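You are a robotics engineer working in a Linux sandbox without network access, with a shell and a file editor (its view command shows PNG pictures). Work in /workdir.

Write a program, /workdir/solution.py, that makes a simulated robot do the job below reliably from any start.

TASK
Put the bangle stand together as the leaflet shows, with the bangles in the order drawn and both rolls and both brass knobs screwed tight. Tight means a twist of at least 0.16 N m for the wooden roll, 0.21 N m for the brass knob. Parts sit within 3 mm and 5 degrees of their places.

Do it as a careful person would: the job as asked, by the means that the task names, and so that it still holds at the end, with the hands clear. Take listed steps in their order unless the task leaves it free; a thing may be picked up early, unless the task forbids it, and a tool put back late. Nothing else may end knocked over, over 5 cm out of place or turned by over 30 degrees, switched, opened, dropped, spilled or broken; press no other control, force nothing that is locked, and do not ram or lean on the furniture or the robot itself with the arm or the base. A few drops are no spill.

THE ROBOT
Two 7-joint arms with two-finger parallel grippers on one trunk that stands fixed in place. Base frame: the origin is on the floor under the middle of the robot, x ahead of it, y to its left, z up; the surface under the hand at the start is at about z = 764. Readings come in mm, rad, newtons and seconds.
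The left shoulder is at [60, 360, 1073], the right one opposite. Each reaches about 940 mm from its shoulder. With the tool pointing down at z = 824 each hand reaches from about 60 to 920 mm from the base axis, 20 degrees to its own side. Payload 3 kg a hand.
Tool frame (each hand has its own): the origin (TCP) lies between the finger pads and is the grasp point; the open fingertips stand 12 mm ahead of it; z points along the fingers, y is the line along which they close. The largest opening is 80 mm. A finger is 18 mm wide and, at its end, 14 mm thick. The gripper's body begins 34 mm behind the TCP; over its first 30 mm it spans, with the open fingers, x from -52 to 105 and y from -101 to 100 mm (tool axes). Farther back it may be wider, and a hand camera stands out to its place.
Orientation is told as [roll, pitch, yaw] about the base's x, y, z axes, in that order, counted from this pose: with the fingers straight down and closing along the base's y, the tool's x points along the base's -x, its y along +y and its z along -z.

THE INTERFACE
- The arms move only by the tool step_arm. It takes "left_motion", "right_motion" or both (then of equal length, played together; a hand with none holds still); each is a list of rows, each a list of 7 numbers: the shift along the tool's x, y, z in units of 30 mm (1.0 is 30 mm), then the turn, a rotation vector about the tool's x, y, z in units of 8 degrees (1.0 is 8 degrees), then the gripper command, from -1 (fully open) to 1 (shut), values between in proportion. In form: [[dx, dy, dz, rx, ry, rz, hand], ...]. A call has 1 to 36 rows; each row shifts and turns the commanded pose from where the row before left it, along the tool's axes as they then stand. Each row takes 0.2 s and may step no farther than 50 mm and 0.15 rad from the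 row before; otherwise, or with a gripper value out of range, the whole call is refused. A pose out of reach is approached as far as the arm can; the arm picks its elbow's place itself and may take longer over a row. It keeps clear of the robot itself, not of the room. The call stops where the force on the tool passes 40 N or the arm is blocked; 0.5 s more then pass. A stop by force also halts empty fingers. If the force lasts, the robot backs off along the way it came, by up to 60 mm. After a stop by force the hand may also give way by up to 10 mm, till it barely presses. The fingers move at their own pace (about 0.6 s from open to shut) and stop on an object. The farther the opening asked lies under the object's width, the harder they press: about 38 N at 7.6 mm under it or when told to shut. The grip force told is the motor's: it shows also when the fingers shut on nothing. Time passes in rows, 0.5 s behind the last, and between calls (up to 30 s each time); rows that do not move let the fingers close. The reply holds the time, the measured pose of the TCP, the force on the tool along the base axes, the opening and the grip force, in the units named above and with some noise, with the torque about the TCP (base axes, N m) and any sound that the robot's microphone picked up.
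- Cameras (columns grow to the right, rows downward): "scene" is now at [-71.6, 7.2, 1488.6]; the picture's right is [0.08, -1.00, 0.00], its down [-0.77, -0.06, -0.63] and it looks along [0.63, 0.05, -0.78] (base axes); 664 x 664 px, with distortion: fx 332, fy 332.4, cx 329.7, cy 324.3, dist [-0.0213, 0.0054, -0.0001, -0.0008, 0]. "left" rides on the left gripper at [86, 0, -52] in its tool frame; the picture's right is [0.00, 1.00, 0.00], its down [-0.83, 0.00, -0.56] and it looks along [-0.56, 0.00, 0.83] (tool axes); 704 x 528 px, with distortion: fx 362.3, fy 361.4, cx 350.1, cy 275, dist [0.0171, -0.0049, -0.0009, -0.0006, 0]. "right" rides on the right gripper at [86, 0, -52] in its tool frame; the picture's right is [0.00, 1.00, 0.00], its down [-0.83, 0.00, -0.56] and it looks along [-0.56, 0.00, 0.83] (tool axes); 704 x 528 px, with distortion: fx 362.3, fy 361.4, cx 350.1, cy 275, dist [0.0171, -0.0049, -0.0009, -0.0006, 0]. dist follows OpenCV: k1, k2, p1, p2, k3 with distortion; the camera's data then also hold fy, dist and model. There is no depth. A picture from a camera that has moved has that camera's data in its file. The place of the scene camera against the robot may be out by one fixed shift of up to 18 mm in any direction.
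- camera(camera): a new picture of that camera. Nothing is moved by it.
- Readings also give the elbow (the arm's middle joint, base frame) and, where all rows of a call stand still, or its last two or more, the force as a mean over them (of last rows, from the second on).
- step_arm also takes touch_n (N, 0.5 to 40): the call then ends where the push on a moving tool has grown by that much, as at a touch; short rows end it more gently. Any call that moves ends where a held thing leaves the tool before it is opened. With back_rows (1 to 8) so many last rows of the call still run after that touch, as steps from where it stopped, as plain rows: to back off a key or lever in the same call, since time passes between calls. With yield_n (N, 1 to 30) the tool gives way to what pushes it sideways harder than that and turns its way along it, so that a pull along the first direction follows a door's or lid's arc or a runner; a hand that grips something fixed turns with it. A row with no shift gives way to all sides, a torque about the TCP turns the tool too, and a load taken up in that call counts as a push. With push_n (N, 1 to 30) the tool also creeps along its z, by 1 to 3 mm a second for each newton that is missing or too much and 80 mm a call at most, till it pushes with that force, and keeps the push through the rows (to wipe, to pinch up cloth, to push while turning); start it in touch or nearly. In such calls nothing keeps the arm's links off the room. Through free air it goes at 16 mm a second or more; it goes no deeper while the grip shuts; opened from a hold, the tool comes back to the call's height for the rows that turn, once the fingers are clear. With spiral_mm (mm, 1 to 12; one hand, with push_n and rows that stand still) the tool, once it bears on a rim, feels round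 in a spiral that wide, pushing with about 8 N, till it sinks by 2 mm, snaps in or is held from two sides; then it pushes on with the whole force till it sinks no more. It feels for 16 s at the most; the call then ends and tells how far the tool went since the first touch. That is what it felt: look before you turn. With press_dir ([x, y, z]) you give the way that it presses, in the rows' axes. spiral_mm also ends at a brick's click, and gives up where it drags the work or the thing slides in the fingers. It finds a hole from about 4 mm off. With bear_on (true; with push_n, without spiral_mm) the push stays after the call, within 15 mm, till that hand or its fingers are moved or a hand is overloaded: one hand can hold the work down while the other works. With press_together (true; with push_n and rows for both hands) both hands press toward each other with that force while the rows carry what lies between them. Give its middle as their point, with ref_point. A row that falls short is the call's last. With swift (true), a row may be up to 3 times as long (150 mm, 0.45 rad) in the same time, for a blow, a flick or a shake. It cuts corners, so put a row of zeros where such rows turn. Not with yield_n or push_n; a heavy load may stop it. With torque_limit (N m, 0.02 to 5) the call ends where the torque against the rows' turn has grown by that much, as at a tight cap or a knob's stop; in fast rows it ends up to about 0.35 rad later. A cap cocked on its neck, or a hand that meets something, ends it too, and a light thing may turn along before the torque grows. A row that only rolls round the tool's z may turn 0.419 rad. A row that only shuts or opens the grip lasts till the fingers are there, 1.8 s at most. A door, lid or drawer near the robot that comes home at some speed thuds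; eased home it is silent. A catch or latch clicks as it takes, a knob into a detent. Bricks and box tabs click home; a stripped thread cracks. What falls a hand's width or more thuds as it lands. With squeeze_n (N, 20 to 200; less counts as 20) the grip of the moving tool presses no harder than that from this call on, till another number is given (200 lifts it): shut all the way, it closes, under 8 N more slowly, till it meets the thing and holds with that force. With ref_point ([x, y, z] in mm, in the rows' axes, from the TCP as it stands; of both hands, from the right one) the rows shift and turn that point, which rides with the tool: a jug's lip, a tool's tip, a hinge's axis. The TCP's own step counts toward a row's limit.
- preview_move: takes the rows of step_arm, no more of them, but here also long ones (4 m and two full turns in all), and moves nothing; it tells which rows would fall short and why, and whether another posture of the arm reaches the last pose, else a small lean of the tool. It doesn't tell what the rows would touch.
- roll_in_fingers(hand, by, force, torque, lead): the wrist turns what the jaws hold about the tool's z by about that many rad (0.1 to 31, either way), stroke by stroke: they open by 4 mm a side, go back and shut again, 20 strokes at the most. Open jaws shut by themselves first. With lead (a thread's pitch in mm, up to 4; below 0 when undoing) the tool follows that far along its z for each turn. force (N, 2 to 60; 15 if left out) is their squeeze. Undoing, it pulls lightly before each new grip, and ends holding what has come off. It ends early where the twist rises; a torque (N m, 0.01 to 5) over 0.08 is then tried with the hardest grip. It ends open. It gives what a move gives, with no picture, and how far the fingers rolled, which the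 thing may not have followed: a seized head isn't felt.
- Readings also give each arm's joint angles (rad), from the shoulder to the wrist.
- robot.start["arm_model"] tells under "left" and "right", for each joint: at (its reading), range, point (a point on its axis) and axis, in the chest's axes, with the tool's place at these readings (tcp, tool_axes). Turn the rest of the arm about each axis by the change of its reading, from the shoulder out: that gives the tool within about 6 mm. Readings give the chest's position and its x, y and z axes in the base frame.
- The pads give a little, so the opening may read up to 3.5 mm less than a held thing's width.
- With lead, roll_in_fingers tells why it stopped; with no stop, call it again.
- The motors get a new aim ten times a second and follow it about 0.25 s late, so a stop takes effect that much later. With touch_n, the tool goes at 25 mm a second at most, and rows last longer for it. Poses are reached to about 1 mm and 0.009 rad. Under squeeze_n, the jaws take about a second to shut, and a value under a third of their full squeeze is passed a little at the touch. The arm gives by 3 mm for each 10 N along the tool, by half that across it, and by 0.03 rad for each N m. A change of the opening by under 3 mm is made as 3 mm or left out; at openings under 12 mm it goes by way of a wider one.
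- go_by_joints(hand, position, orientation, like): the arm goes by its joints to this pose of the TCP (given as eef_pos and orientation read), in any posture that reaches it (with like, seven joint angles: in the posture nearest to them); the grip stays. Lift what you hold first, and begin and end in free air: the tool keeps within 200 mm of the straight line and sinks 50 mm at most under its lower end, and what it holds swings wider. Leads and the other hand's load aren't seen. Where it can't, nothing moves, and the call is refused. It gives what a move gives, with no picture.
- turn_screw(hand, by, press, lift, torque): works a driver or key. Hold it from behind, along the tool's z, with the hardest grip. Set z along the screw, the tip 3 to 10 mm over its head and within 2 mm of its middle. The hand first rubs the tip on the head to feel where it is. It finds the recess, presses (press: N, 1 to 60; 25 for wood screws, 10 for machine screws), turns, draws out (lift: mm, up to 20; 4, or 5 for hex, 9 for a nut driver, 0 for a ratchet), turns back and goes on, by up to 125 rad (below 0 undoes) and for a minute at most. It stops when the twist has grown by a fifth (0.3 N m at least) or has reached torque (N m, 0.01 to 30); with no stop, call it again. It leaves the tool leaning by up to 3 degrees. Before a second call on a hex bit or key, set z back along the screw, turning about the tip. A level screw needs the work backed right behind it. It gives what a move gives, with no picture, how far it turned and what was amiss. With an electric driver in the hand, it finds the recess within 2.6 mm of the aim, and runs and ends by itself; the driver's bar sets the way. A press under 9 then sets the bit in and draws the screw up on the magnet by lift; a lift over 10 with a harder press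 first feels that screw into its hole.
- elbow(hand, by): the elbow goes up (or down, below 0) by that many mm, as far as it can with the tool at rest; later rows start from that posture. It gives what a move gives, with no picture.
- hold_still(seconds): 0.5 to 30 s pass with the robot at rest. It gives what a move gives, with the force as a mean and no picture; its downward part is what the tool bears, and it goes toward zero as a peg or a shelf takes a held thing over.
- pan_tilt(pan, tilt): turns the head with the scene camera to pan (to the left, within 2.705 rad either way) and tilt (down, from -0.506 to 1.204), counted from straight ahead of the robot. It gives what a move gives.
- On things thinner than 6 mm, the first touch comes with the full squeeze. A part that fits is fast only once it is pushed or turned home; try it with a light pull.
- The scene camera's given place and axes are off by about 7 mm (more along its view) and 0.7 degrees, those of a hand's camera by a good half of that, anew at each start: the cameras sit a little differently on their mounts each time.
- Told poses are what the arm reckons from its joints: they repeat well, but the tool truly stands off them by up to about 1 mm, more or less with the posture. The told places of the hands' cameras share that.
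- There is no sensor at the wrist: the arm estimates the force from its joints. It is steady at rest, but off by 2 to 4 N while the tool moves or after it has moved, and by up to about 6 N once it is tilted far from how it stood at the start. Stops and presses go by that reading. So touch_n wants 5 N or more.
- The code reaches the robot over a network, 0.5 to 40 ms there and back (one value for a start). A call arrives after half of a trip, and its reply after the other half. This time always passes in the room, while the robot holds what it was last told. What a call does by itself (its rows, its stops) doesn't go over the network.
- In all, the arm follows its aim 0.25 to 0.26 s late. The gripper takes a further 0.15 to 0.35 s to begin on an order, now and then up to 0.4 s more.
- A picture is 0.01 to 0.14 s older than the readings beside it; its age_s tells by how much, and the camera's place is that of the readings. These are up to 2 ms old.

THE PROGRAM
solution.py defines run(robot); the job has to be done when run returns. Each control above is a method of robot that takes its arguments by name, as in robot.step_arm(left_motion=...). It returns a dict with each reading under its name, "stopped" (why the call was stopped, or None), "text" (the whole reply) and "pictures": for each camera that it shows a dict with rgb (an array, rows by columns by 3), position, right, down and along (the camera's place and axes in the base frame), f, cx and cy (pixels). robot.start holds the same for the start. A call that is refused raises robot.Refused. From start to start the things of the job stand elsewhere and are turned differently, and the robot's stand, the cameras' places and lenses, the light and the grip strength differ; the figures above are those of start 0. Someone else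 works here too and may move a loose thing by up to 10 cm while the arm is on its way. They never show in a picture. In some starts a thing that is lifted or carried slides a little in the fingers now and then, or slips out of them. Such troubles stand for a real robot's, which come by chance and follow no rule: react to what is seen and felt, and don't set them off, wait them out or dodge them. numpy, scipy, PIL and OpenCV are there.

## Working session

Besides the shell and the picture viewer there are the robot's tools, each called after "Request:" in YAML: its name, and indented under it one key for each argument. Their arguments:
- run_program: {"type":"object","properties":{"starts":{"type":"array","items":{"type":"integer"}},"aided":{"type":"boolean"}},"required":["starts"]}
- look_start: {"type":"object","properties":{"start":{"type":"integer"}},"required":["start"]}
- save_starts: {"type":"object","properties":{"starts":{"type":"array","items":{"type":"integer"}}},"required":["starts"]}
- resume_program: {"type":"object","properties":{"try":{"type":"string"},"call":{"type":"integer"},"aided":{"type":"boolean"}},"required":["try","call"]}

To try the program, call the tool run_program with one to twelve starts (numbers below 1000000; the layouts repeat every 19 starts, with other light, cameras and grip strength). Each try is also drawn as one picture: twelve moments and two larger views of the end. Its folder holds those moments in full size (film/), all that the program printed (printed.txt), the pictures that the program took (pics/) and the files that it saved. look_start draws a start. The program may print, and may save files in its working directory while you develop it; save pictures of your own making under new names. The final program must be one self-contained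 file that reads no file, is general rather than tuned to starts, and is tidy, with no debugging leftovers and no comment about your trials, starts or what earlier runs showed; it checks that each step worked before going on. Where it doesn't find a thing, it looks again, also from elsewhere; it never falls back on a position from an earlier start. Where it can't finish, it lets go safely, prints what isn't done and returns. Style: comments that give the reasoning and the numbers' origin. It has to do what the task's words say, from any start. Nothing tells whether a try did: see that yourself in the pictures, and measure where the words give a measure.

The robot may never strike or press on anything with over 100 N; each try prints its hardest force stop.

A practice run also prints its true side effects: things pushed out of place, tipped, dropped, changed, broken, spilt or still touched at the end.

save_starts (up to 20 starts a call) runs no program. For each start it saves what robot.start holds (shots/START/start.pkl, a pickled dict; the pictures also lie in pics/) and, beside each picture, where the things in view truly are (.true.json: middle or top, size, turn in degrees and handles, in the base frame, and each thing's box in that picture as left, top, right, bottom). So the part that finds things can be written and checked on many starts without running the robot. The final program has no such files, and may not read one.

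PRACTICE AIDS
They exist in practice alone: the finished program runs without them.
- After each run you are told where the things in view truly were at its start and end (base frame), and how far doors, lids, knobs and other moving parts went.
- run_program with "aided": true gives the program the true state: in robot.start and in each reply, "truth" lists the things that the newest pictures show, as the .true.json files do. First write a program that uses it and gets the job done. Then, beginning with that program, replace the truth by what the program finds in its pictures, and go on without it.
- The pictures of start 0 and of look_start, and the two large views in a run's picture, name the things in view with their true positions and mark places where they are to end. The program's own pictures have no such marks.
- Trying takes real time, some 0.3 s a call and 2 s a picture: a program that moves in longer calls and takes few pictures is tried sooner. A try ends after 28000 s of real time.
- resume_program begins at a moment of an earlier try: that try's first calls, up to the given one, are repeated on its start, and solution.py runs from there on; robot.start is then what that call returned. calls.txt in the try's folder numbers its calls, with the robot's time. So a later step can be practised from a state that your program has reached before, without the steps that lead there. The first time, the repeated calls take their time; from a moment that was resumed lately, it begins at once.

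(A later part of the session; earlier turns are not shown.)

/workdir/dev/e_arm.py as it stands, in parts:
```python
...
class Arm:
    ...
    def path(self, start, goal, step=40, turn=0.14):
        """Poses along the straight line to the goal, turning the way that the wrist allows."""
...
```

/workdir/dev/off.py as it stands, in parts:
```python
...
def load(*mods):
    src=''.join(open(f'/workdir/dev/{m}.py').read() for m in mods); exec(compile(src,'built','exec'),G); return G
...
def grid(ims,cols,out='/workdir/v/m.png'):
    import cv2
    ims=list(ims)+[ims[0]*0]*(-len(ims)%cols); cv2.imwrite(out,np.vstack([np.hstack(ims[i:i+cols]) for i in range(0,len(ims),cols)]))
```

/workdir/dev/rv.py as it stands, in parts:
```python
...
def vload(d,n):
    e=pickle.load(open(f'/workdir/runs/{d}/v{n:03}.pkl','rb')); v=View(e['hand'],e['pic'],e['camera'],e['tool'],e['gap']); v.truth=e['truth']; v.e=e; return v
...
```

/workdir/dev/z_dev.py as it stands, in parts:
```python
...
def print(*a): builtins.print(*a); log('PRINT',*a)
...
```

```bash
cd /workdir/dev; cat f_plan.py z_dev.py; cat /tmp/vv.py rv.py off.py
```

```text
# ---------------------------------------------------------------- planning grips and ways

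# For each kind: its width between the fingers, and the heights over its underside at which the TCP
# may take it. The first is for fitting it: the fingertips stay 3 mm over the underside of flat
# parts, and the palm 5 mm over the roll's stud.
WIDTH = {'roll': 42, 'bangle': 59, 'bar': 32, 'knob': 28}
GRIP_HEIGHTS = {'roll': (60, 48, 36), 'bangle': (15,), 'bar': (15,), 'knob': (15.5, 7)}
HOVER = 80

# The tool's pose, the part's pose in the closed hand, the opening before, the width held, and
# whether the part can be put on the stand in this grip.
Grip = collections.namedtuple('Grip', 'tool hold opening width fitting')
# The stance is that in which the part is to be set down; it is None for going on to the stand.
Plan = collections.namedtuple('Plan', 'arm part grip stance')


def box_distance(points, boxes):
    """How near the points come to any of these boxes (below 0: how deep one is inside)."""
    low, high = np.float32(boxes.min(1)), np.float32(boxes.max(1))
    points = points[((points > low.min(0) - 25) & (points < high.max(0) + 25)).all(1)]
    if not len(points):
        return 25
    outside = np.maximum(low - points[:, None], points[:, None] - high)
    return min(25, (np.linalg.norm(outside.clip(0), axis=2) + np.minimum(outside.max(2), 0)).min())


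def cheapest(options, extra):
    """Gives (cost, option) in the order of cost plus extra cost, reckoning the extra only where needed."""
    waiting = []
    for number, (cost, option) in enumerate(sorted(options, key=lambda each: each[0]) + [(np.inf, None)]):
        while waiting and waiting[0][0] <= cost:
            yield heapq.heappop(waiting)[::2]
        if cost == np.inf:
            return
        total = cost + extra(option)
        if total < np.inf:
            heapq.heappush(waiting, (total, number, option))


class Planner:
    """Finds grips and ways for one part among everything else that is in the room now."""

    def __init__(self, room, part=None):
        self.room, self.part, self.points = room, part, room.obstacles(part)

    def near(self, frame, radius):
        return self.points[np.linalg.norm(self.points[:, :2] - np.float32(frame[:2, 3]), axis=1) < radius]

    def headroom(self, tool, boxes):
        corners = apply(tool, boxes.reshape(-1, 3))
        return (corners[:, 2] - self.room.ground(corners, 3)).min()

    def crowding(self, tool, opening, frame=None):
        """The cost of the open hand coming straight down to a pose, round the part if that lies at a frame."""
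        boxes, others, least = hand_boxes(opening), self.near(tool, 300), 25
        if self.headroom(tool, boxes) < 2:
            return np.inf
        for rise in (0, 12, 28, 50, HOVER):
            back = inverse(raised(tool, rise))
            least = min(least, box_distance(apply(back, others), boxes))
            if least < 1 or frame is not None and box_distance(apply(back @ frame, self.part.shape.skin), boxes) < 0.5:
                return np.inf
        return ramp(-least, -15, -3)

    def plain_grips(self):
        """(cost, the tool's pose, the width, whether it is the fitting grip) with the part between the pads."""
        kind, frame = self.part.kind, self.part.frame
        axis = frame[:3, 2]
        lying = abs(axis[2]) < 0.7
        if kind == 'bar':
            anchors = [(y, spin) for y in (0, -30, 30, -60, 60) for spin in (90, 270)]
        else:
            # The spins are counted so that two of them close the fingers level round a lying part.
            level = heading(np.cross(Z, axis) @ frame[:3, :3]) / DEG if lying else 0
            anchors = [(0, level + spin) for spin in range(0, 360, 15)]
        for (y, spin), pitch, height in itertools.product(anchors, range(-165, 181, 15), GRIP_HEIGHTS[kind]):
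            # The nearer the middle a part is taken, the less it swings in the fingers.
            off_middle = abs(y) / 100 + lying * abs(height - self.part.shape.middle[2] + 3) / 60
            yield (off_middle, frame @ pointing_down((0, y, height), spin * DEG, pitch * DEG), WIDTH[kind],
                   (y, pitch, height) == (0, 0, GRIP_HEIGHTS[kind][0]) and not lying)
        if kind == 'roll' and lying:
            # A roll can also be taken by its two ends, the fingertips stopping 2 mm short of its stud.
            for half, pitch in itertools.product((0, np.pi), range(-60, 61, 15)):
                tool = pointing_down(self.part.middle, heading(axis) + np.pi / 2 + half, pitch * DEG)
                yield 2, tool @ pose(-(14 + STUD_RADIUS) * Z), ROLL_BODY, False

    def grips(self):
        """(cost, Grip) for all ways to take the part that keep the fingertips off the ground."""
        for cost, tool, width, fitting in self.plain_grips():
            tilt, sideways = np.arccos(np.clip(-tool[2, 2], -1, 1)), abs(tool[2, 1])
            if tilt > (62 if self.part.kind in ('roll', 'knob') else 35) * DEG or sideways > 0.35:
                continue
            opening = opening_for(width)
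            lift = max(0, 2.5 - self.headroom(tool, hand_boxes(opening)[:2]))
            if lift < 5:
                cost, tool = cost + lift / 4 + 3 * sideways + tilt / 2, raised(tool, lift)
                hold = inverse(tool) @ self.part.frame
                yield cost, Grip(tool, hold, opening, width, fitting)
                # A hand that stands aside with its fingers wide open draws the part out of a tight place.
                for aside in (opening - 80, 80 - opening) if opening < 60 else ():
                    yield cost + 1.5, Grip(tool @ pose(aside / 2 * Y), hold, 80, width, fitting)

    def picks(self, arms, extra):
        """(cost, (arm, grip)) for the grips that fit, cheapest first; extra(arm, grip) adds to the cost."""
        options = []
        for (cost, grip), arm in itertools.product(self.grips(), arms):
            total, hover = cost + extra(arm, grip), raised(grip.tool, HOVER)
            if total < np.inf:
                distance, angle = mismatch(arm.tool, hover)
                way = min(distance, 100) / 400 + angle / 12
                options.append((total + way + max(arm.strain(grip.tool), arm.strain(hover)), (arm, grip)))
        return cheapest(options, lambda option: self.crowding(option[1].tool, option[1].opening, self.part.frame))

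    def spots(self, arms, seat, stance):
        """(cost, frame) for setting the part down in a stance so that it can be taken on to its seat."""
        board, shape = self.room.board, self.part.shape
        tree = cKDTree(self.points[:, :2])
        # The board is known to be bare and level, and so is the strip of table just before it.
        places = apply(board.frame, box([*range(-135, 140, 15), -215, -235], range(-330, 331, 15), (0,)))
        places[:, 2] = self.room.ground(places)
        free = tree.query(places[:, :2])[0]
        costs = (np.exp(-(free - 45) / 15) + 0.3 * ~board.covers(places)
                 + np.linalg.norm(places - seat[:3, 3], axis=1) / 400)
        chosen = []
        for cost, place in sorted(zip(costs, places), key=lambda each: each[0]):
            if len(chosen) < 14 and all(np.linalg.norm(place - other) > 44 for _, other in chosen):
                chosen.append((cost, place))
        stance = shifted(stance, -apply(stance, shape.middle) * [1, 1, 0])
        stance = raised(stance, -apply(stance, shape.corners)[:, 2].min())
        upright = lean(stance) < 0.7
        # A lying part is taken next at 45 degrees over its top end, an upright one from above.
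        height = GRIP_HEIGHTS[self.part.kind][0 if upright else 1] * Z
        opening, spots = opening_for(WIDTH[self.part.kind]), []
        for (cost, place), yaw in itertools.product(chosen, range(0, 360, 15)):
            frame = pose(place, yaw * DEG * Z) @ stance
            cloud = apply(frame, shape.skin[::4])
            if tree.query(cloud[:, :2])[0].min() < 10 or np.ptp(self.room.ground(cloud, 4) + self.room.ground(cloud, -4)):
                continue
            at = apply(frame, height)
            if upright:
                then = min(arm.strain(arm.upright(at, 0)) + arm.strain(arm.upright(seat[:3, 3] + 40 * Z, 0)) for arm in arms)
            else:
                tool = pointing_down(at, heading(frame[:3, 2]), 45 * DEG)
                then = min(arm.strain(tool) for arm in arms) + min(self.crowding(tool, opening), 3)
            spots.append((cost + min(then, 5), frame))
        return spots

    def places(self, arm, hold, width, spots):
        """(cost, the tool's pose) for setting the held part down at one of the spots, cheapest first."""
        # A round part is the same at any spin, so it is laid down with the side up that the hand is on.
        back = inverse(hold @ pose(turn=heading(hold[2, :3]) * Z * (self.part.kind != 'bar')))
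        tools = [(cost, frame @ back) for cost, frame in spots]
        options = [(cost + max(arm.strain(tool), arm.strain(raised(tool, HOVER))), tool)
                   for cost, tool in tools if tool[2, 2] < -0.4]
        return cheapest(options, lambda tool: self.crowding(tool, opening_for(width)))

    def way(self, arm, start, goal, hold=None):
        """The corners of the lowest way from start to goal that passes 15 mm clear of everything."""
        boxes = hand_boxes(arm.opening if hold is None else arm.taken.width)
        bodies = [(np.eye(4), boxes)]
        if hold is not None:
            bodies.append((hold, box(*zip(self.part.shape.low, self.part.shape.high))[None]))

        def clear(tool):
            return all(box_distance(apply(inverse(tool @ offset), self.near(tool, 330)), corners) > 15
                       and self.headroom(tool @ offset, corners) > 15 for offset, corners in bodies)

        if np.less(mismatch(start, goal), (12, 0.15)).all():
            return [goal]
        for height in range(int(min(start[2, 3], goal[2, 3])), 1120, 12):
            corners = [raised(tool, max(0, height - tool[2, 3])) for tool in (start, goal)]
            if all(clear(tool) for tool in arm.path(*corners, 20, 0.2)[:-1]):
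                break
        return [corner for corner, tool in zip(corners, (start, goal)) if corner[2, 3] > tool[2, 3] + 1] + [goal]


# ---- development hooks
import sys, os, pickle, re, time, traceback, builtins
LOG=open('log.txt','w'); STATE=dict(truth=[],t=0,n=0,calls=0,t0=time.time())
def log(*a): builtins.print(f"[{STATE['calls']} {STATE['t']:.0f}]",*a,file=LOG,flush=True)
def print(*a): builtins.print(*a); log('PRINT',*a)
def r1(v,n=1): return np.round(np.array(v,float),n).tolist()
def truth_of(name,near):
    ts=[t for t in STATE['truth'] or [] if t['name'].endswith(name)]
    return min(ts,key=lambda t:np.linalg.norm(np.subtract(t['centre'],near))) if ts else None
def vs(name,shape,frame):
    c=apply(frame,shape.middle); t=truth_of(name,c)
    return f"{name}@{r1(c)} lean{lean(frame)/DEG:.1f}"+(f" err{r1(c-t['centre'])} tilt{t['tilt']} yaw{t['yaw']}" if t else '')
def tool_s(arm,T=None):
    T=arm.tool if T is None else T; sw,yaw,roll=arm.split(T); return f"{arm.name[0]}{r1(T[:3,3])} sw{r1(sw[:2]/DEG,0)} roll{roll:.2f}"
class Spy:
    def __init__(s,r): s.r=r; s.start=r.start; s.Refused=r.Refused
    def __getattr__(s,k):
        def f(**kw):
            t0=time.time(); rep=getattr(s.r,k)(**kw); STATE['calls']+=1
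            if rep.get('truth') is not None: STATE['truth']=rep['truth']
            STATE['t']=rep.get('time_s',STATE['t'])
            if k=='preview_move':
                if 'fall short' in rep['text']: log('  preview',rep['text'][:170])
            elif k=='step_arm':
                h='left' if 'left_motion' in kw else 'right'; o={a:b for a,b in kw.items() if 'motion' not in a}; rows=np.array(kw[h+'_motion'])
                extra=[l[:160] for l in rep['text'].split('\n') if not any(l.startswith(x) for x in ('left_','right_','chest','head','time_s','left joints','right joints','stopped'))]
                log('   .',h[0],len(rows),f"{time.time()-t0:.0f}s",o or '',rep[h+'_eef_pos'],'F',rep[h+'_wrist_force'],'Tz',rep[h+'_torque'][2],'g',rep[h+'_finger_gap'],rep[h+'_gripper_force'],'q',r1(rep[h+'_joint angles']),(rep['stopped'] or '')[:150],extra or '')
            return rep
        return f
def wrap(cls,name,before=None,after=None):
    f=getattr(cls,name)
    def g(*a,**k):
        if before: before(*a,**k)
        r=f(*a,**k)
        if after: after(r,*a,**k)
        return r
    setattr(cls,name,g)
_fit=fit
def fit(shape,guess,views,error,*a,**k):
    r=_fit(shape,guess,views,error,*a,**k)
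    if len(views)==1 and not STATE.get('quiet'):
        n=[n for n,s in SHAPES.items() if s is shape]
        n=n or ['base']*any(shape is stand_shape(i) for i in range(3)) or ['rolls']*(shape is stand_shape(2,False))
        if n: shape=SHAPES.get(n[0],shape); log(f"    fit {r[1]:.2f} moved{r1(apply(r[0],shape.middle)-apply(guess,shape.middle))} {mismatch(guess,r[0])[1]/DEG:.1f}deg",vs(n[0],shape,r[0]) if n[0]!='rolls' else 'rolls',f"hd{heading(r[0][:3,1])/DEG-90:.1f}" if n[0] in('base','rolls','bar') else '')
    return r
def saved(v,arm):
    STATE['n']+=1; log('  look',STATE['n'],tool_s(arm)); j=STATE['job']; r=j.room
    pickle.dump(dict(hand=v.hand,pic=v.lens,camera=v.camera,tool=v.tool,gap=v.gap,truth=STATE['truth'],held=arm.held and (arm.held.kind,arm.hold),hue=r.board_hue,clutter=np.float32(r.clutter),
        board=r.board and r.board.frame,leaflet=r.leaflet and r.leaflet.frame,base=r.base and r.base.frame,built=[(p.kind,p.name,p.frame) for p in r.built],loose=[(p.kind,p.name,p.frame) for p in r.loose]),open(f"v{STATE['n']:03}.pkl",'wb'))
wrap(Arm,'look',after=saved)
def took(ok,room,views):
    STATE['quiet']=False; log('SURVEY',ok,f"real {time.time()-STATE['t0']:.0f}",' | '.join(f"{p.name} {getattr(p,'score',0):.2f} {r1(p.middle,0)} L{lean(p.frame)/DEG:.0f}" for p in room.things()))
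wrap(Room,'take_in',before=lambda *a:STATE.update(quiet=True),after=took)
wrap(Job,'do',before=lambda j,s:log('STEP',s.name,s.where,f"real {time.time()-STATE['t0']:.0f}"),after=lambda r,j,s:log('DONE',' | '.join(vs(p.name,p.shape,p.frame) for p in (j.room.base,j.room.built[-1]))))
wrap(Job,'plan_direct',after=lambda r,j,p,s:log(' direct',p.name,r1(p.middle,0),r and tool_s(r.arm,r.grip.tool)))
wrap(Job,'plan_move',after=lambda r,j,p,s,st:log(' move',p.name,r1(p.middle,0),'upright' if st is UPRIGHT else 'lying',r and tool_s(r.arm,r.grip.tool),r and r.grip[2:4]))
wrap(Job,'set_down',after=lambda r,j,a,*_:log(' SETDOWN',tool_s(a),vs(j.room.loose[-1].name,j.room.loose[-1].shape,j.room.loose[-1].frame)))
wrap(Job,'see_held',after=lambda r,j,a,v:log('  held',r,'tcp',r1(inverse(a.hold)[:3,3]),f"tilt{180-lean(a.hold)/DEG:.1f}"))
wrap(Job,'come_down',after=lambda r,j,a,*_:log(' CAMEDOWN',f"{r[0]:.1f}",'xy',r1((a.tool-r[1])[:2,3]),vs(a.held.name,a.held.shape,a.tool@a.hold)))
wrap(Job,'see_pending',after=lambda r,j,a,s:log(' ONSTAND',s.name,r1(r[:3,3]),f"lean{lean(r)/DEG:.1f} screwed{j.screwed:.2f}"))
def seated(r,j,p,seat,v):
    if p.kind!='bangle': return
    t=truth_of(p.name,p.middle); ro=truth_of('roll',p.middle)
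    log('  SEATED',p.name,r if r is None else r1(r[:3,3]),'true',t and ro and r1(j.room.base.frame[:2,:2].T@np.subtract(t['centre'],ro['centre'])[:2]))
wrap(Job,'see_seated',after=seated)
wrap(Job,'plan_pinch',after=lambda r,j,s:log(' PINCHPLAN',r[0].name,round(heading(r[1][:3,0])/DEG)))
wrap(Job,'shift_bangle',before=lambda j,a,f,ah:log(' PINCH',r1(f[:3,3]),r1(ah)))
wrap(Job,'twist',after=lambda r,j,a,k,z:log(' TWIST',f'{r:.2f} zero {z}'))
def resume(j):
    d,n,k,lim=open('/workdir/dev/resume.txt').read().split(); r=j.room
    for i in range(1,int(n)+1):
        e=pickle.load(open(f'/workdir/runs/{d}/v{i:03}.pkl','rb')); j.arms[e['hand']=='right'].mount=inverse(e['tool'])@e['camera']
    r.board_hue,r.clutter=e['hue'],e['clutter']; r.board,r.leaflet,r.base=[Part(x,e[x]) for x in('board','leaflet','base')]
    for l in('built','loose'):
        for kk,nn,f in e[l]:
            p=Part(kk,f); p.name=nn; getattr(r,l).append(p)
    for a in j.arms: a.opening=round(a.gap)
    st=steps_of_leaflet(); u,_,vt=np.linalg.svd(r.base.frame[:3,:3]); r.base.frame[:3,:3]=u@vt; j.home=r.base.frame
    for p,s in zip(r.built,st): p.frame=r.base.frame@s.seat
    if len(r.built)>int(k): r.pending=r.built[-1]
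    do,afresh=Job.do,Job.start_afresh; skip=[(s.name,s.where) for s in st[:int(k)]]
    Job.do=lambda j,s:None if (s.name,s.where) in skip else STATE.__setitem__('go',1) or (STATE['calls']<int(lim) or sys.exit('limit')) and do(j,s)
    Job.start_afresh=lambda j,s:afresh(j,s) if STATE.get('go') else None
def run(robot):
    j=STATE['job']=Job(Spy(robot))
    if robot.start['time_s']>1: resume(j)
    try: j.run()
    except Exception: log(traceback.format_exc()); raise
    log('END',f"real {time.time()-STATE['t0']:.0f}")
import sys; sys.path.insert(0,'/workdir/dev')
from rv import *
ims=[]
for n in map(int,sys.argv[2:]):
    v=vload(sys.argv[1],n); r=roomof(v)
    fr,sc=r.fit_stand(r.base.frame,[v],3.5); r.move_stand(fr)
    im=draw(v,[(stand_shape(2),fr)],1,[(p.shape,p.frame,1) for p in r.built if p.kind!='roll']+[(v.fingers,v.tool,1.5)])
    ims.append(im[::-1,::-1])
grid(ims,2)
from off import *
import cv2
g=load('a_geo','b_shapes','c_fit','d_see'); globals().update({k:v for k,v in g.items() if not k.startswith('__')})
def vload(d,n):
    e=pickle.load(open(f'/workdir/runs/{d}/v{n:03}.pkl','rb')); v=View(e['hand'],e['pic'],e['camera'],e['tool'],e['gap']); v.truth=e['truth']; v.e=e; return v
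def roomof(v):
    e=v.e; r=Room(); r.board_hue=dict(e['hue']); r.clutter=e['clutter']
    for k in('board','leaflet','base'):
        if e[k] is not None: setattr(r,k,Part(k,e[k]))
    for l in('built','loose'):
        for k,n,f in e[l]:
            p=Part(k,f); p.name=n; getattr(r,l).append(p)
    return r
import sys,pickle,glob,os,time
import numpy as np
G={}
def load(*mods):
    src=''.join(open(f'/workdir/dev/{m}.py').read() for m in mods); exec(compile(src,'built','exec'),G); return G
R0=np.diag([-1.,1,-1])
def P(position,R):
    T=np.eye(4); T[:3,:3]=R; T[:3,3]=position; return T
from scipy.spatial.transform import Rotation as Rot
def campose(p): 
    u,_,vt=np.linalg.svd(np.array([p['right'],p['down'],p['along']]).T); return P(p['position'],u@vt)
def toolpose(r,h): return P(r[h+'_eef_pos'],Rot.from_euler('xyz',r[h+'_orientation']).as_matrix()@R0)
def truepose(t):
    n=t['name'].split()[-1]; c=np.array(t['centre']); yaw=np.radians(t['yaw']+90)
    h=dict(base=16,bangle=7,bar=6,knob=10.5,roll=44.5,board=4.5)[n]
    z=t['foot_top_z'][0] if t['tilt']==0 else c[2]-h
    return n,P([c[0],c[1],z],Rot.from_rotvec([0,0,yaw]).as_matrix())
def draw(view,items,scale=1,others=()):
    import cv2
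    im=cv2.resize(np.ascontiguousarray(view.lens['rgb'][:,:,::-1]),None,fx=scale,fy=scale,interpolation=cv2.INTER_CUBIC)
    for shape,fr in items:
        p,_=G['edges_seen'](shape,fr,view,list(others))
        for u in view.project(p): cv2.circle(im,tuple(np.int32(np.round(((u+.5)*scale-.5)*16))),12,(0,255,0),-1,cv2.LINE_AA,4)
    return im
def views(d,pat='*',cal=None):
    cal=cal or pickle.load(open('/workdir/dev/cal.pkl','rb'))
    for f in sorted(glob.glob(f'{d}/{pat}.pkl')):
        h=f[:-4].split('_')[-1]
        if h not in('left','right'): continue
        e=pickle.load(open(f,'rb')); tool=toolpose(e['last'],h)
        v=G['View'](h,e['pic'],tool@cal[d,h][1],tool,e['last'][h+'_finger_gap']); v.truth=e['truth']; v.name=f[-40:]; v.h=h
        yield v
def crop(v,im,c,half,scale):
    import cv2
    u=v.project(np.array(c,float))*scale; return cv2.getRectSubPix(im,(2*half,2*half),tuple(map(float,u)))[::-1,::-1]
def grid(ims,cols,out='/workdir/v/m.png'):
    import cv2
    ims=list(ims)+[ims[0]*0]*(-len(ims)%cols); cv2.imwrite(out,np.vstack([np.hstack(ims[i:i+cols]) for i in range(0,len(ims),cols)]))
```

```bash
cd /workdir; grep -n "" runs/013_start26/log.txt | awk -F'[][ ]' '$2>=308 && $2<=415' | grep -v "fit " | cut -d: -f2- | sed -E 's/ q \[[^]]*\]//' | cut -c1-210
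```

```text
[308 900]    . l 1 1s  [612.6, -28.6, 916.2] F [0.3, -1.3, 0.1] Tz -0.06 g 27.3 38.3  
[309 900]   look 37 l[612.6, -28.6, 916.2] sw[2.0, -2.0] roll2.27
[309 900]   held True tcp [-0.8, -0.2, 16.9] tilt3.1
[310 902]    . l 1 2s  [612.3, -29.4, 902.7] F [0.3, -1.8, 0.5] Tz 0.07 g 27.3 38.0  
[311 902]    . l 1 2s  [612.4, -27.8, 902.1] F [0.4, -2.2, 0.6] Tz 0.12 g 27.3 37.8  
[312 904]    . l 4 6s {'touch_n': 8} [612.6, -28.3, 893.3] F [1.3, -1.6, 1.5] Tz 0.05 g 27.1 38.0 stopped in row 4 (left hand): the force on the tool changed by as much as was asked; the commanded pose now lies
[312 904]  CAMEDOWN 6.4 xy [0.2, -0.5] knob@[613.1, -27.6, 887.1] lean0.5 err[-0.9, -0.6, -1.9] tilt0 yaw-37.0
[313 905]    . l 4 7s {'push_n': 10} [612.6, -28.3, 893.2] F [-1.0, 0.3, 9.1] Tz 0.07 g 27.1 37.8  
[314 912]    . l 33 46s {'push_n': 10} [614.4, -28.4, 891.8] F [0.4, -0.8, 9.1] Tz 0.05 g 26.9 37.5  
[315 914]    . l 1 7s  [614.3, -28.5, 891.8] F [0.0, -1.2, 0.5] Tz 0.02 g 38.9 0.0  
[316 915]    . l 1 1s  [612.7, -27.6, 897.7] F [0.5, -1.3, -0.4] Tz 0.03 g 38.9 0.1  
[317 915]    . l 1 1s  [615.1, -28.5, 902.3] F [-0.4, -1.3, -0.2] Tz -0.16 g 38.9 0.1  
[318 918]    . l 11 4s  [615.3, -28.4, 902.9] F [0.8, -1.6, -1.8] Tz 0.01 g 38.9 0.1  
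[319 919]    . l 1 1s  [615.2, -28.4, 902.9] F [1.2, -1.4, -1.8] Tz 0.04 g 38.9 0.2  
[320 919]   look 38 l[615.2, -28.4, 902.9] sw[-0.0, -0.0] roll2.19
[320 919]  ONSTAND knob [0.8, 1.1, 5.1] lean0.2 screwed4.53
[321 920]    . l 1 2s  [615.0, -26.8, 892.2] F [0.4, -1.3, -0.2] Tz 0.1 g 38.9 0.1  
[322 921]    . l 1 4s  [614.9, -26.4, 891.4] F [0.1, -0.8, 0.0] Tz 0.13 g 26.2 38.4  
[323 922]    . l 1 5s  [611.8, -25.0, 891.4] F [2.0, -2.3, -0.8] Tz 0.04 g 26.2 37.7  
[324 926]    . l 11 31s {'push_n': 15, 'torque_limit': 0.3} [610.8, -25.7, 889.8] F [-3.1, -0.4, 14.3] Tz 0.03 g 25.8 37.7  
[325 928]    . l 1 8s  [610.7, -25.7, 889.9] F [0.6, -2.4, 0.2] Tz 0.05 g 38.9 0.1  
[326 928]    . l 1 1s  [611.2, -24.8, 894.1] F [-0.2, -1.8, 0.1] Tz 0.02 g 38.9 0.0  
[327 929]    . l 1 1s  [610.7, -25.8, 901.6] F [0.6, -1.5, -0.5] Tz 0.01 g 38.9 0.0  
[328 932]    . l 11 4s  [610.8, -25.6, 902.0] F [1.4, -2.1, -0.8] Tz 0.04 g 38.9 0.0  
[329 933]    . l 1 1s  [610.7, -26.0, 902.0] F [1.4, -1.5, -0.9] Tz -0.01 g 38.9 0.0  
[330 933]   look 39 l[610.7, -26.0, 902.0] sw[-0.0, -0.0] roll2.19
[330 933]  ONSTAND knob [0.8, 0.7, 4.4] lean0.1 screwed8.91
[331 934]    . l 1 2s  [613.4, -25.9, 891.1] F [-0.5, -0.9, -0.5] Tz -0.04 g 38.9 0.0  
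[332 935]    . l 1 6s  [612.5, -25.3, 890.9] F [-1.3, -0.7, -0.6] Tz -0.05 g 27.3 38.0  
[333 936]    . l 1 6s  [610.2, -23.7, 891.0] F [2.7, -1.9, -1.1] Tz 0.07 g 27.3 37.9  
[334 940]    . l 11 30s {'push_n': 15, 'torque_limit': 0.3} [609.4, -24.4, 889.2] F [-4.9, 2.8, 13.7] Tz 0.15 g 27.3 37.5  
[335 941]    . l 1 9s  [609.3, -24.4, 889.3] F [-0.4, -0.9, -0.5] Tz 0.13 g 39.3 0.0  
[336 942]    . l 1 1s  [609.3, -24.3, 893.7] F [1.3, -0.5, 0.6] Tz -0.05 g 39.3 0.1  
[337 942]    . l 1 1s  [609.0, -23.6, 901.2] F [0.8, -1.8, 0.7] Tz -0.13 g 39.3 0.1  
[338 945]    . l 11 4s  [609.6, -24.2, 901.4] F [-0.7, -1.2, -0.1] Tz -0.02 g 39.3 0.1  
[339 946]    . l 1 2s  [609.4, -24.4, 901.3] F [-0.1, -1.0, -0.1] Tz 0.0 g 39.3 0.0  
[340 946]   look 40 l[609.4, -24.4, 901.3] sw[0.0, 0.0] roll2.20
[340 946]  ONSTAND knob [0.6, 0.6, 3.8] lean0.0 screwed13.30
[341 947]    . l 1 2s  [610.8, -23.4, 891.2] F [-0.9, -0.6, 0.5] Tz 0.07 g 39.3 0.1  
[342 948]    . l 1 5s  [610.9, -23.4, 890.7] F [-0.9, -0.9, -0.3] Tz 0.03 g 26.5 38.2  
[343 949]    . l 1 5s  [607.0, -22.1, 891.1] F [2.0, -1.6, -0.4] Tz 0.06 g 26.5 38.1  
[344 953]    . l 11 28s {'push_n': 15, 'torque_limit': 0.3} [605.3, -22.8, 888.8] F [-4.4, 1.2, 15.1] Tz 0.01 g 26.0 37.8  
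[345 955]    . l 1 13s  [605.0, -22.7, 888.8] F [1.7, -1.9, 0.4] Tz -0.01 g 39.1 0.0  
[346 956]    . l 1 1s  [606.3, -22.1, 893.6] F [0.6, -2.2, -1.1] Tz -0.14 g 39.1 0.1  
[347 956]    . l 1 1s  [604.9, -22.9, 899.8] F [0.2, -1.7, -0.8] Tz -0.01 g 39.1 0.0  
[348 959]    . l 11 4s  [605.3, -22.5, 900.7] F [1.4, -0.8, -1.5] Tz 0.03 g 39.1 0.0  
[349 960]    . l 1 1s  [604.7, -22.3, 900.6] F [1.4, -1.2, -1.4] Tz 0.02 g 39.1 0.0  
[350 960]   look 41 l[604.7, -22.3, 900.6] sw[0.0, -0.0] roll2.20
[350 960]  ONSTAND knob [0.9, 0.2, 3.1] lean0.2 screwed17.71
[351 961]    . l 1 2s  [607.2, -22.5, 889.0] F [1.3, -1.3, -0.4] Tz -0.03 g 39.1 0.0  
[352 962]    . l 1 5s  [607.1, -22.7, 889.1] F [1.1, -1.5, -0.8] Tz -0.02 g 27.1 38.2  
[353 968]    . l 11 41s {'push_n': 15, 'torque_limit': 0.3} [606.4, -23.1, 887.1] F [-5.1, 2.2, 13.5] Tz 0.08 g 26.7 38.1  
[354 970]    . l 1 10s  [606.3, -23.2, 887.2] F [-0.4, -0.6, 0.7] Tz 0.07 g 38.6 0.0  
[355 971]    . l 1 1s  [606.7, -22.1, 892.5] F [0.1, -1.4, 0.1] Tz -0.02 g 38.6 0.1  
[356 971]    . l 1 1s  [606.4, -23.9, 900.5] F [0.3, -0.7, -0.2] Tz -0.14 g 38.6 0.1  
[357 974]    . l 11 4s  [606.7, -23.6, 899.6] F [0.3, -0.3, -1.4] Tz 0.03 g 38.6 0.1  
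[358 975]    . l 1 1s  [606.7, -24.0, 899.8] F [0.1, -0.7, -1.0] Tz 0.03 g 38.6 0.1  
[359 975]   look 42 l[606.7, -24.0, 899.8] sw[-0.0, 0.0] roll2.20
[359 975]  ONSTAND knob [0.8, 0.9, 1.9] lean0.2 screwed22.13
[360 976]    . l 1 2s  [608.0, -22.7, 889.1] F [0.8, -1.3, 0.7] Tz -0.01 g 38.6 0.1  
[361 977]    . l 1 3s  [608.0, -22.5, 888.6] F [0.8, -1.4, 0.9] Tz 0.06 g 27.3 37.9  
[362 981]    . l 11 19s {'push_n': 15, 'torque_limit': 0.3} [606.9, -23.3, 886.1] F [-6.3, -0.4, 12.9] Tz 0.03 g 26.9 38.1  
[363 982]    . l 1 5s  [606.9, -23.2, 886.2] F [0.3, -4.3, -1.2] Tz 0.06 g 38.9 0.0  
[364 983]    . l 1 1s  [607.9, -22.6, 891.2] F [0.0, -3.6, -2.7] Tz -0.01 g 38.9 0.1  
[365 984]    . l 1 1s  [606.8, -23.4, 897.9] F [1.3, -3.0, -2.6] Tz -0.07 g 38.9 0.0  
[366 986]    . l 11 3s  [607.3, -23.2, 898.2] F [-0.6, -1.4, 0.1] Tz 0.15 g 38.9 0.1  
[367 987]    . l 1 1s  [607.2, -23.2, 897.6] F [-0.8, -1.1, 0.3] Tz 0.12 g 38.9 0.0  
[368 987]   look 43 l[607.2, -23.2, 897.6] sw[-0.0, -0.0] roll2.20
[368 987]  ONSTAND knob [0.7, 0.5, 1.4] lean0.2 screwed26.53
[369 989]    . l 1 2s  [610.3, -18.3, 887.6] F [-0.7, -1.7, 0.3] Tz 0.05 g 38.9 0.1  
[370 990]    . l 1 3s  [610.2, -18.2, 887.6] F [-0.7, -1.6, 0.5] Tz 0.08 g 26.2 38.2  
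[371 990]    . l 1 3s  [606.9, -18.9, 887.2] F [1.3, -0.3, 0.1] Tz 0.06 g 26.2 37.8  
[372 994]    . l 11 19s {'push_n': 15, 'torque_limit': 0.3} [605.8, -19.9, 885.7] F [-4.6, 2.2, 14.7] Tz -0.02 g 25.8 37.9  
[373 996]    . l 1 8s  [605.8, -19.8, 885.8] F [0.0, -2.7, -0.5] Tz 0.02 g 38.9 0.1  
[374 997]    . l 1 1s  [605.9, -20.1, 889.9] F [0.1, -2.8, -0.7] Tz 0.01 g 38.9 0.0  
[375 998]    . l 1 1s  [606.0, -20.0, 897.4] F [-0.5, -2.9, -0.3] Tz -0.01 g 38.9 0.1  
[376 1000]    . l 11 4s  [606.4, -19.1, 897.7] F [1.5, -1.4, -1.2] Tz 0.05 g 38.9 0.0  
[377 1001]    . l 1 1s  [606.4, -19.5, 898.1] F [1.5, -1.8, -1.2] Tz 0.09 g 38.9 0.1  
[378 1001]   look 44 l[606.4, -19.5, 898.1] sw[-0.0, -0.0] roll2.20
[378 1001]  ONSTAND knob [0.6, 0.6, 0.3] lean0.1 screwed30.93
[379 1002]    . l 1 2s  [607.7, -18.7, 886.6] F [1.8, -0.7, -0.7] Tz 0.06 g 38.9 0.0  
[380 1004]    . l 1 4s  [607.6, -18.8, 887.0] F [2.1, -1.1, 0.1] Tz 0.03 g 27.3 37.7  
[381 1007]    . l 11 19s {'push_n': 15, 'torque_limit': 0.3} [606.8, -19.3, 885.5] F [-5.9, 0.8, 13.8] Tz -0.02 g 27.3 38.1  
[382 1009]    . l 1 5s  [606.7, -19.2, 885.5] F [0.7, -1.6, 0.1] Tz 0.01 g 39.3 0.1  
[383 1010]    . l 1 1s  [607.2, -19.0, 889.8] F [0.8, -1.1, -0.3] Tz -0.07 g 39.3 0.0  
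[384 1010]    . l 1 1s  [606.9, -19.3, 896.9] F [1.8, -2.8, -0.9] Tz -0.09 g 39.3 0.1  
[385 1013]    . l 11 4s  [607.1, -19.4, 897.3] F [1.5, -3.2, -0.4] Tz -0.06 g 39.3 0.0  
[386 1014]    . l 1 2s  [607.1, -18.9, 897.3] F [1.0, -2.7, -0.3] Tz -0.08 g 39.3 0.0  
[387 1014]   look 45 l[607.1, -18.9, 897.3] sw[0.0, 0.0] roll2.20
[387 1014]  ONSTAND knob [1.3, 0.2, 0.5] lean0.2 screwed35.33
[388 1015]    . l 1 2s  [610.1, -18.4, 887.8] F [1.3, -2.7, -0.6] Tz -0.01 g 39.3 0.1  
[389 1016]    . l 1 4s  [610.1, -18.5, 887.6] F [1.2, -2.6, -1.1] Tz -0.01 g 26.5 37.8  
[390 1017]    . l 1 4s  [606.6, -19.2, 887.4] F [3.6, -1.3, -1.5] Tz -0.02 g 26.5 37.7  
[391 1019]    . l 5 11s {'push_n': 15, 'torque_limit': 0.3} [605.7, -22.7, 886.2] F [-0.4, -3.6, 14.7] Tz -0.08 g 26.2 37.5  
[392 1024]    . l 36 27s {'push_n': 18, 'torque_limit': 0.3} [604.6, -23.6, 884.1] F [-1.0, -0.9, 0.0] Tz 0.13 g 25.8 36.4 stopped in row 16 (left hand): the torque grew by the amount asked; the commanded pose 
[393 1024]    . l 1 4s  [606.1, -22.6, 884.2] F [0.1, -0.7, -0.9] Tz 0.1 g 38.6 0.0  
[394 1026]    . l 4 1s  [606.0, -22.7, 884.2] F [0.0, -0.4, -0.6] Tz 0.09 g 38.6 0.1  
[395 1026]    . l 1 1s  [606.8, -22.6, 897.3] F [0.5, -1.0, -0.8] Tz -0.01 g 38.6 0.1  
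[396 1027]    . l 1 1s  [607.0, -22.1, 897.3] F [0.4, -0.9, -0.7] Tz -0.03 g 38.6 0.1  
[397 1027]   look 46 l[607.0, -22.1, 897.3] sw[0.0, 0.0] roll-0.12
[397 1027]  ONSTAND knob [0.2, -0.6, 0.6] lean0.2 screwed37.66
[398 1029]    . l 1 1s  [605.7, -21.8, 887.6] F [0.5, -2.6, -0.7] Tz 0.06 g 38.6 0.1  
[399 1030]    . l 1 3s  [605.8, -21.8, 887.5] F [0.8, -2.4, -0.9] Tz 0.04 g 26.0 37.8  
[400 1031]    . l 4 5s {'push_n': 20} [606.2, -21.9, 887.1] F [-7.0, 4.0, 18.7] Tz 0.06 g 26.0 38.0  
[401 1032]    . l 4 5s {'push_n': 20} [606.3, -22.3, 886.2] F [-3.6, 1.9, 18.6] Tz 0.11 g 26.0 38.3  
[402 1034]    . l 4 5s {'push_n': 20} [606.4, -22.7, 884.7] F [-3.9, 2.1, 20.5] Tz 0.12 g 26.2 37.7  
[403 1035]    . l 4 7s {'push_n': 20} [606.3, -23.1, 884.0] F [-3.7, 1.7, 19.7] Tz 0.22 g 26.0 37.9  
[404 1036]    . l 4 8s {'push_n': 20} [606.5, -23.1, 884.0] F [-4.3, 1.9, 20.0] Tz 0.4 g 26.0 38.6  
[405 1038]    . l 4 7s {'push_n': 20} [606.5, -23.2, 883.9] F [-3.8, 1.7, 19.8] Tz 0.45 g 26.0 38.2  
[406 1039]    . l 4 9s {'push_n': 20} [606.6, -23.2, 883.9] F [-4.0, 1.1, 19.6] Tz 0.46 g 26.0 38.0  
[407 1040]    . l 1 6s  [606.5, -23.2, 883.9] F [0.0, -1.8, -1.1] Tz 0.14 g 39.1 0.0  
[408 1042]    . l 4 2s  [606.5, -23.2, 884.0] F [-0.1, -1.7, -1.2] Tz 0.14 g 39.1 0.1  
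[408 1042]  TWIST 0.35 zero 0.09
[409 1042]    . l 1 1s  [605.4, -22.1, 885.9] F [1.0, -1.8, -1.5] Tz 0.08 g 39.1 0.1  
[410 1043]    . l 1 1s  [606.4, -23.1, 897.1] F [0.4, -1.0, -0.6] Tz 0.14 g 39.1 0.0  
[411 1044]    . l 1 1s  [606.5, -23.2, 896.9] F [0.4, -0.9, -0.4] Tz 0.14 g 39.1 0.0  
[412 1044]   look 47 l[606.5, -23.2, 896.9] sw[0.0, 0.0] roll-0.32
[412 1044]  ONSTAND knob [-0.2, -0.2, -0.5] lean0.1 screwed37.87
[412 1044] PRINT The left knob took a twist of 0.35 N m.
[412 1044] DONE base@[605.9, -79.4, 787.3] lean0.2 err[-0.1, -0.4, -1.7] tilt0 yaw-91.0 | knob@[607.3, -21.4, 879.9] lean0.2 err[0.3, -0.4, -2.1] tilt0 yaw-27.0
```

```bash
cd /workdir; cat /tmp/bo.py; grep -n "look" runs/013_start26/log.txt | tail -32 | cut -c1-120
```

```text
import pickle,glob,sys,re,numpy as np
for d in sys.argv[1:]:
    L=[l for l in open(f'/workdir/runs/{d}/log.txt')]
    n=None; print('==',d)
    for l in L:
        m=re.search(r'\] +look (\d+) (.*)',l)
        if m: n=int(m[1]); tl=m[2]
        m=re.search(r'ONSTAND (\w+ bangle) (\[.*\]) lean([\d.]+)',l)
        if m:
            e=pickle.load(open(f'/workdir/runs/{d}/v{n:03}.pkl','rb')); T=e['truth']
            b=[t for t in T if t['name']==m[1]]
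            if not b: continue
            c=np.array(b[0]['centre']); r=min((t for t in T if t['name'].endswith('roll')),key=lambda t:np.linalg.norm(np.array(t['centre'])-c))
            o=e['base'][:2,:2].T@(c-r['centre'])[:2]
            print(f'{m[1]:14} seen {m[2]:20} lean {m[3]} true {o.round(1)} |{np.linalg.norm(o):.1f}| z{c[2]}',tl)
212:[128 690]   look 16 l[532.0, -179.6, 837.5] sw[29.0, -59.0] roll0.29
232:[141 702]   look 17 l[531.7, -179.7, 837.6] sw[30.0, -59.0] roll0.30
246:[147 712]   look 18 r[528.5, -382.8, 868.8] sw[-0.0, -0.0] roll-0.74
260:[158 728]   look 19 r[613.4, -27.5, 917.7] sw[0.0, -0.0] roll0.01
267:[161 730]   look 20 r[613.5, -26.6, 915.6] sw[0.0, -0.0] roll0.01
283:[172 742]   look 21 r[613.9, -27.0, 903.7] sw[-0.0, -1.0] roll-0.00
296:[178 751]   look 22 l[607.7, 200.7, 869.1] sw[0.0, -0.0] roll1.07
315:[190 767]   look 23 l[606.8, -142.6, 916.1] sw[-0.0, 0.0] roll-0.02
327:[197 774]   look 24 l[605.0, -143.8, 903.8] sw[-1.0, -0.0] roll-0.02
337:[202 780]   look 25 l[531.4, -180.0, 839.0] sw[29.0, -59.0] roll0.29
356:[212 790]   look 26 l[531.5, -179.8, 838.7] sw[29.0, -59.0] roll0.29
376:[223 801]   look 27 l[530.8, -180.0, 838.2] sw[29.0, -59.0] roll0.29
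397:[235 812]   look 28 l[531.1, -180.1, 838.1] sw[29.0, -59.0] roll0.29
417:[246 823]   look 29 l[532.5, -179.1, 836.9] sw[29.0, -59.0] roll0.28
436:[256 834]   look 30 l[532.1, -179.2, 837.0] sw[29.0, -59.0] roll0.29
455:[266 844]   look 31 l[530.9, -180.0, 837.8] sw[29.0, -59.0] roll0.29
472:[273 857]   look 32 r[740.6, -110.3, 868.6] sw[-1.0, 0.0] roll-0.35
484:[282 869]   look 33 r[612.7, -45.2, 915.8] sw[-0.0, -0.0] roll0.20
496:[289 876]   look 34 r[610.9, -84.0, 904.4] sw[0.0, 0.0] roll0.26
509:[296 886]   look 35 l[698.5, 178.9, 868.7] sw[-0.0, -0.0] roll1.08
523:[306 899]   look 36 l[613.3, -26.6, 914.8] sw[-0.0, 0.0] roll2.20
530:[309 900]   look 37 l[612.6, -28.6, 916.2] sw[2.0, -2.0] roll2.27
546:[320 919]   look 38 l[615.2, -28.4, 902.9] sw[-0.0, -0.0] roll2.19
562:[330 933]   look 39 l[610.7, -26.0, 902.0] sw[-0.0, -0.0] roll2.19
578:[340 946]   look 40 l[609.4, -24.4, 901.3] sw[0.0, 0.0] roll2.20
594:[350 960]   look 41 l[604.7, -22.3, 900.6] sw[0.0, -0.0] roll2.20
609:[359 975]   look 42 l[606.7, -24.0, 899.8] sw[-0.0, 0.0] roll2.20
624:[368 987]   look 43 l[607.2, -23.2, 897.6] sw[-0.0, -0.0] roll2.20
640:[378 1001]   look 44 l[606.4, -19.5, 898.1] sw[-0.0, -0.0] roll2.20
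655:[387 1014]   look 45 l[607.1, -18.9, 897.3] sw[0.0, 0.0] roll2.20
671:[397 1027]   look 46 l[607.0, -22.1, 897.3] sw[0.0, 0.0] roll-0.12
693:[412 1044]   look 47 l[606.5, -23.2, 896.9] sw[0.0, 0.0] roll-0.32
```

```bash
cd /workdir; export OMP_NUM_THREADS=1; cat > /tmp/bt.py <<'E'
import pickle,sys,glob,numpy as np
d=sys.argv[1]
for n in range(int(sys.argv[2]),int(sys.argv[3])+1):
    try: e=pickle.load(open(f'/workdir/runs/{d}/v{n:03}.pkl','rb'))
    except FileNotFoundError: break
    T=e['truth'] or []
    out=[]
    for t in T:
        if t['name'].endswith(('base','roll')) and abs(t['centre'][2]-800)<60: out.append(f"{t['name'][-4:]}{t['centre'][:2]}"+(f"y{t['yaw']}" if 'base' in t['name'] else ''))
    for t in T:
        if 'bangle' in t['name'] and t['centre'][2]>795:
            rs=[r for r in T if r['name'].endswith('roll')]
            r=min(rs,key=lambda r:np.linalg.norm(np.subtract(r['centre'],t['centre']))) if rs else None
            out.append(f"{t['name'][:3]}{np.subtract(t['centre'],r['centre'])[:2].astype(int).tolist() if r else t['centre']}")
    print(n,' '.join(out).replace('.0',''))
E
python /tmp/bt.py 013_start26 31 47
cat > /tmp/v1.py <<'E'
import sys; sys.path.insert(0,'/workdir/dev')
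from rv import *
ims=[]
for n in map(int,sys.argv[2:]):
    v=vload(sys.argv[1],n); ims.append(np.ascontiguousarray(v.lens['rgb'][:,:,::-1]))
grid(ims,2)
E
python /tmp/v1.py 013_start26 25 26 27 31
```

```text
31 base[610, -85]y-93 roll[606, -143] roll[613, -27] red[-1, 2] yel[2, 1] gre[1, 0] blu[0, 0] whi[5, 2] pur[0, 0] ban[315, 46]
32 base[610, -85]y-93 roll[606, -143] roll[613, -27] red[-1, 2] yel[2, 1] gre[1, 0] blu[0, 0] whi[5, 2] pur[0, 0] ban[315, 46]
33 base[610, -85]y-93 roll[606, -143] roll[613, -27] red[-1, 2] yel[2, 1] gre[1, 0] blu[0, 0] whi[5, 2] pur[0, 0] ban[315, 46]
34 base[610, -85]y-93 roll[606, -143] roll[613, -27] red[-1, 2] yel[2, 1] gre[1, 0] blu[0, 0] whi[5, 2] pur[0, 0] ban[315, 46]
35 base[610, -85]y-93 roll[606, -143] roll[613, -27] red[-1, 2] yel[2, 1] gre[1, 0] blu[0, 0] whi[5, 2] pur[0, 0] ban[315, 46]
36 base[610, -85]y-93 roll[606, -143] roll[613, -27] red[-1, 2] yel[2, 1] gre[1, 0] blu[0, 0] whi[5, 2] pur[0, 0] ban[315, 46]
37 base[610, -85]y-93 roll[606, -143] roll[613, -27] red[-1, 2] yel[2, 1] gre[1, 0] blu[0, 0] whi[5, 2] pur[0, 0] ban[315, 46]
38 base[610, -85]y-94 roll[606, -143] roll[614, -28] red[-2, 2] yel[1, 1] gre[0, 0] blu[0, -1] whi[4, 1] pur[0, -2] ban[314, 47]
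39 base[609, -84]y-93 roll[606, -142] roll[612, -26] red[-2, 1] yel[1, 1] gre[1, -1] blu[0, 0] whi[4, 1] pur[-1, -1] ban[316, 45]
40 base[608, -82]y-92 roll[606, -140] roll[610, -24] red[-2, 1] yel[1, 0] gre[1, -1] blu[0, -1] whi[3, 1] pur[-1, -2] ban[318, 43]
41 base[606, -81]y-91 roll[605, -139] roll[606, -23] red[-2, 1] yel[2, 0] gre[1, -1] blu[0, -1] whi[4, 1] pur[-1, -1] ban[322, 42]
42 base[606, -81]y-91 roll[605, -139] roll[607, -23] red[-2, 1] yel[1, 0] gre[1, -1] blu[0, -1] whi[4, 1] pur[0, -2] ban[321, 42]
43 base[608, -77]y-92 roll[607, -135] roll[610, -19] red[-3, -1] yel[0, -2] gre[-1, -3] blu[-1, -2] whi[3, -1] pur[-2, -3] ban[318, 38]
44 base[606, -78]y-91 roll[605, -136] roll[607, -20] red[-3, -1] yel[0, -2] gre[0, -3] blu[0, -2] whi[4, -1] pur[-1, -3] ban[321, 39]
45 base[607, -77]y-91 roll[606, -135] roll[608, -19] red[-3, -2] yel[1, -2] gre[0, -4] blu[-1, -3] whi[3, -1] pur[-1, -4] ban[320, 38]
46 base[605, -79]y-90 roll[605, -137] roll[605, -21] red[-3, -1] yel[0, -2] gre[0, -4] blu[0, -2] whi[3, -1] pur[-1, -3] ban[323, 40]
47 base[606, -79]y-91 roll[606, -137] roll[607, -21] red[-3, -2] yel[0, -2] gre[0, -4] blu[-1, -3] whi[3, -1] pur[-1, -4] ban[321, 40]
```

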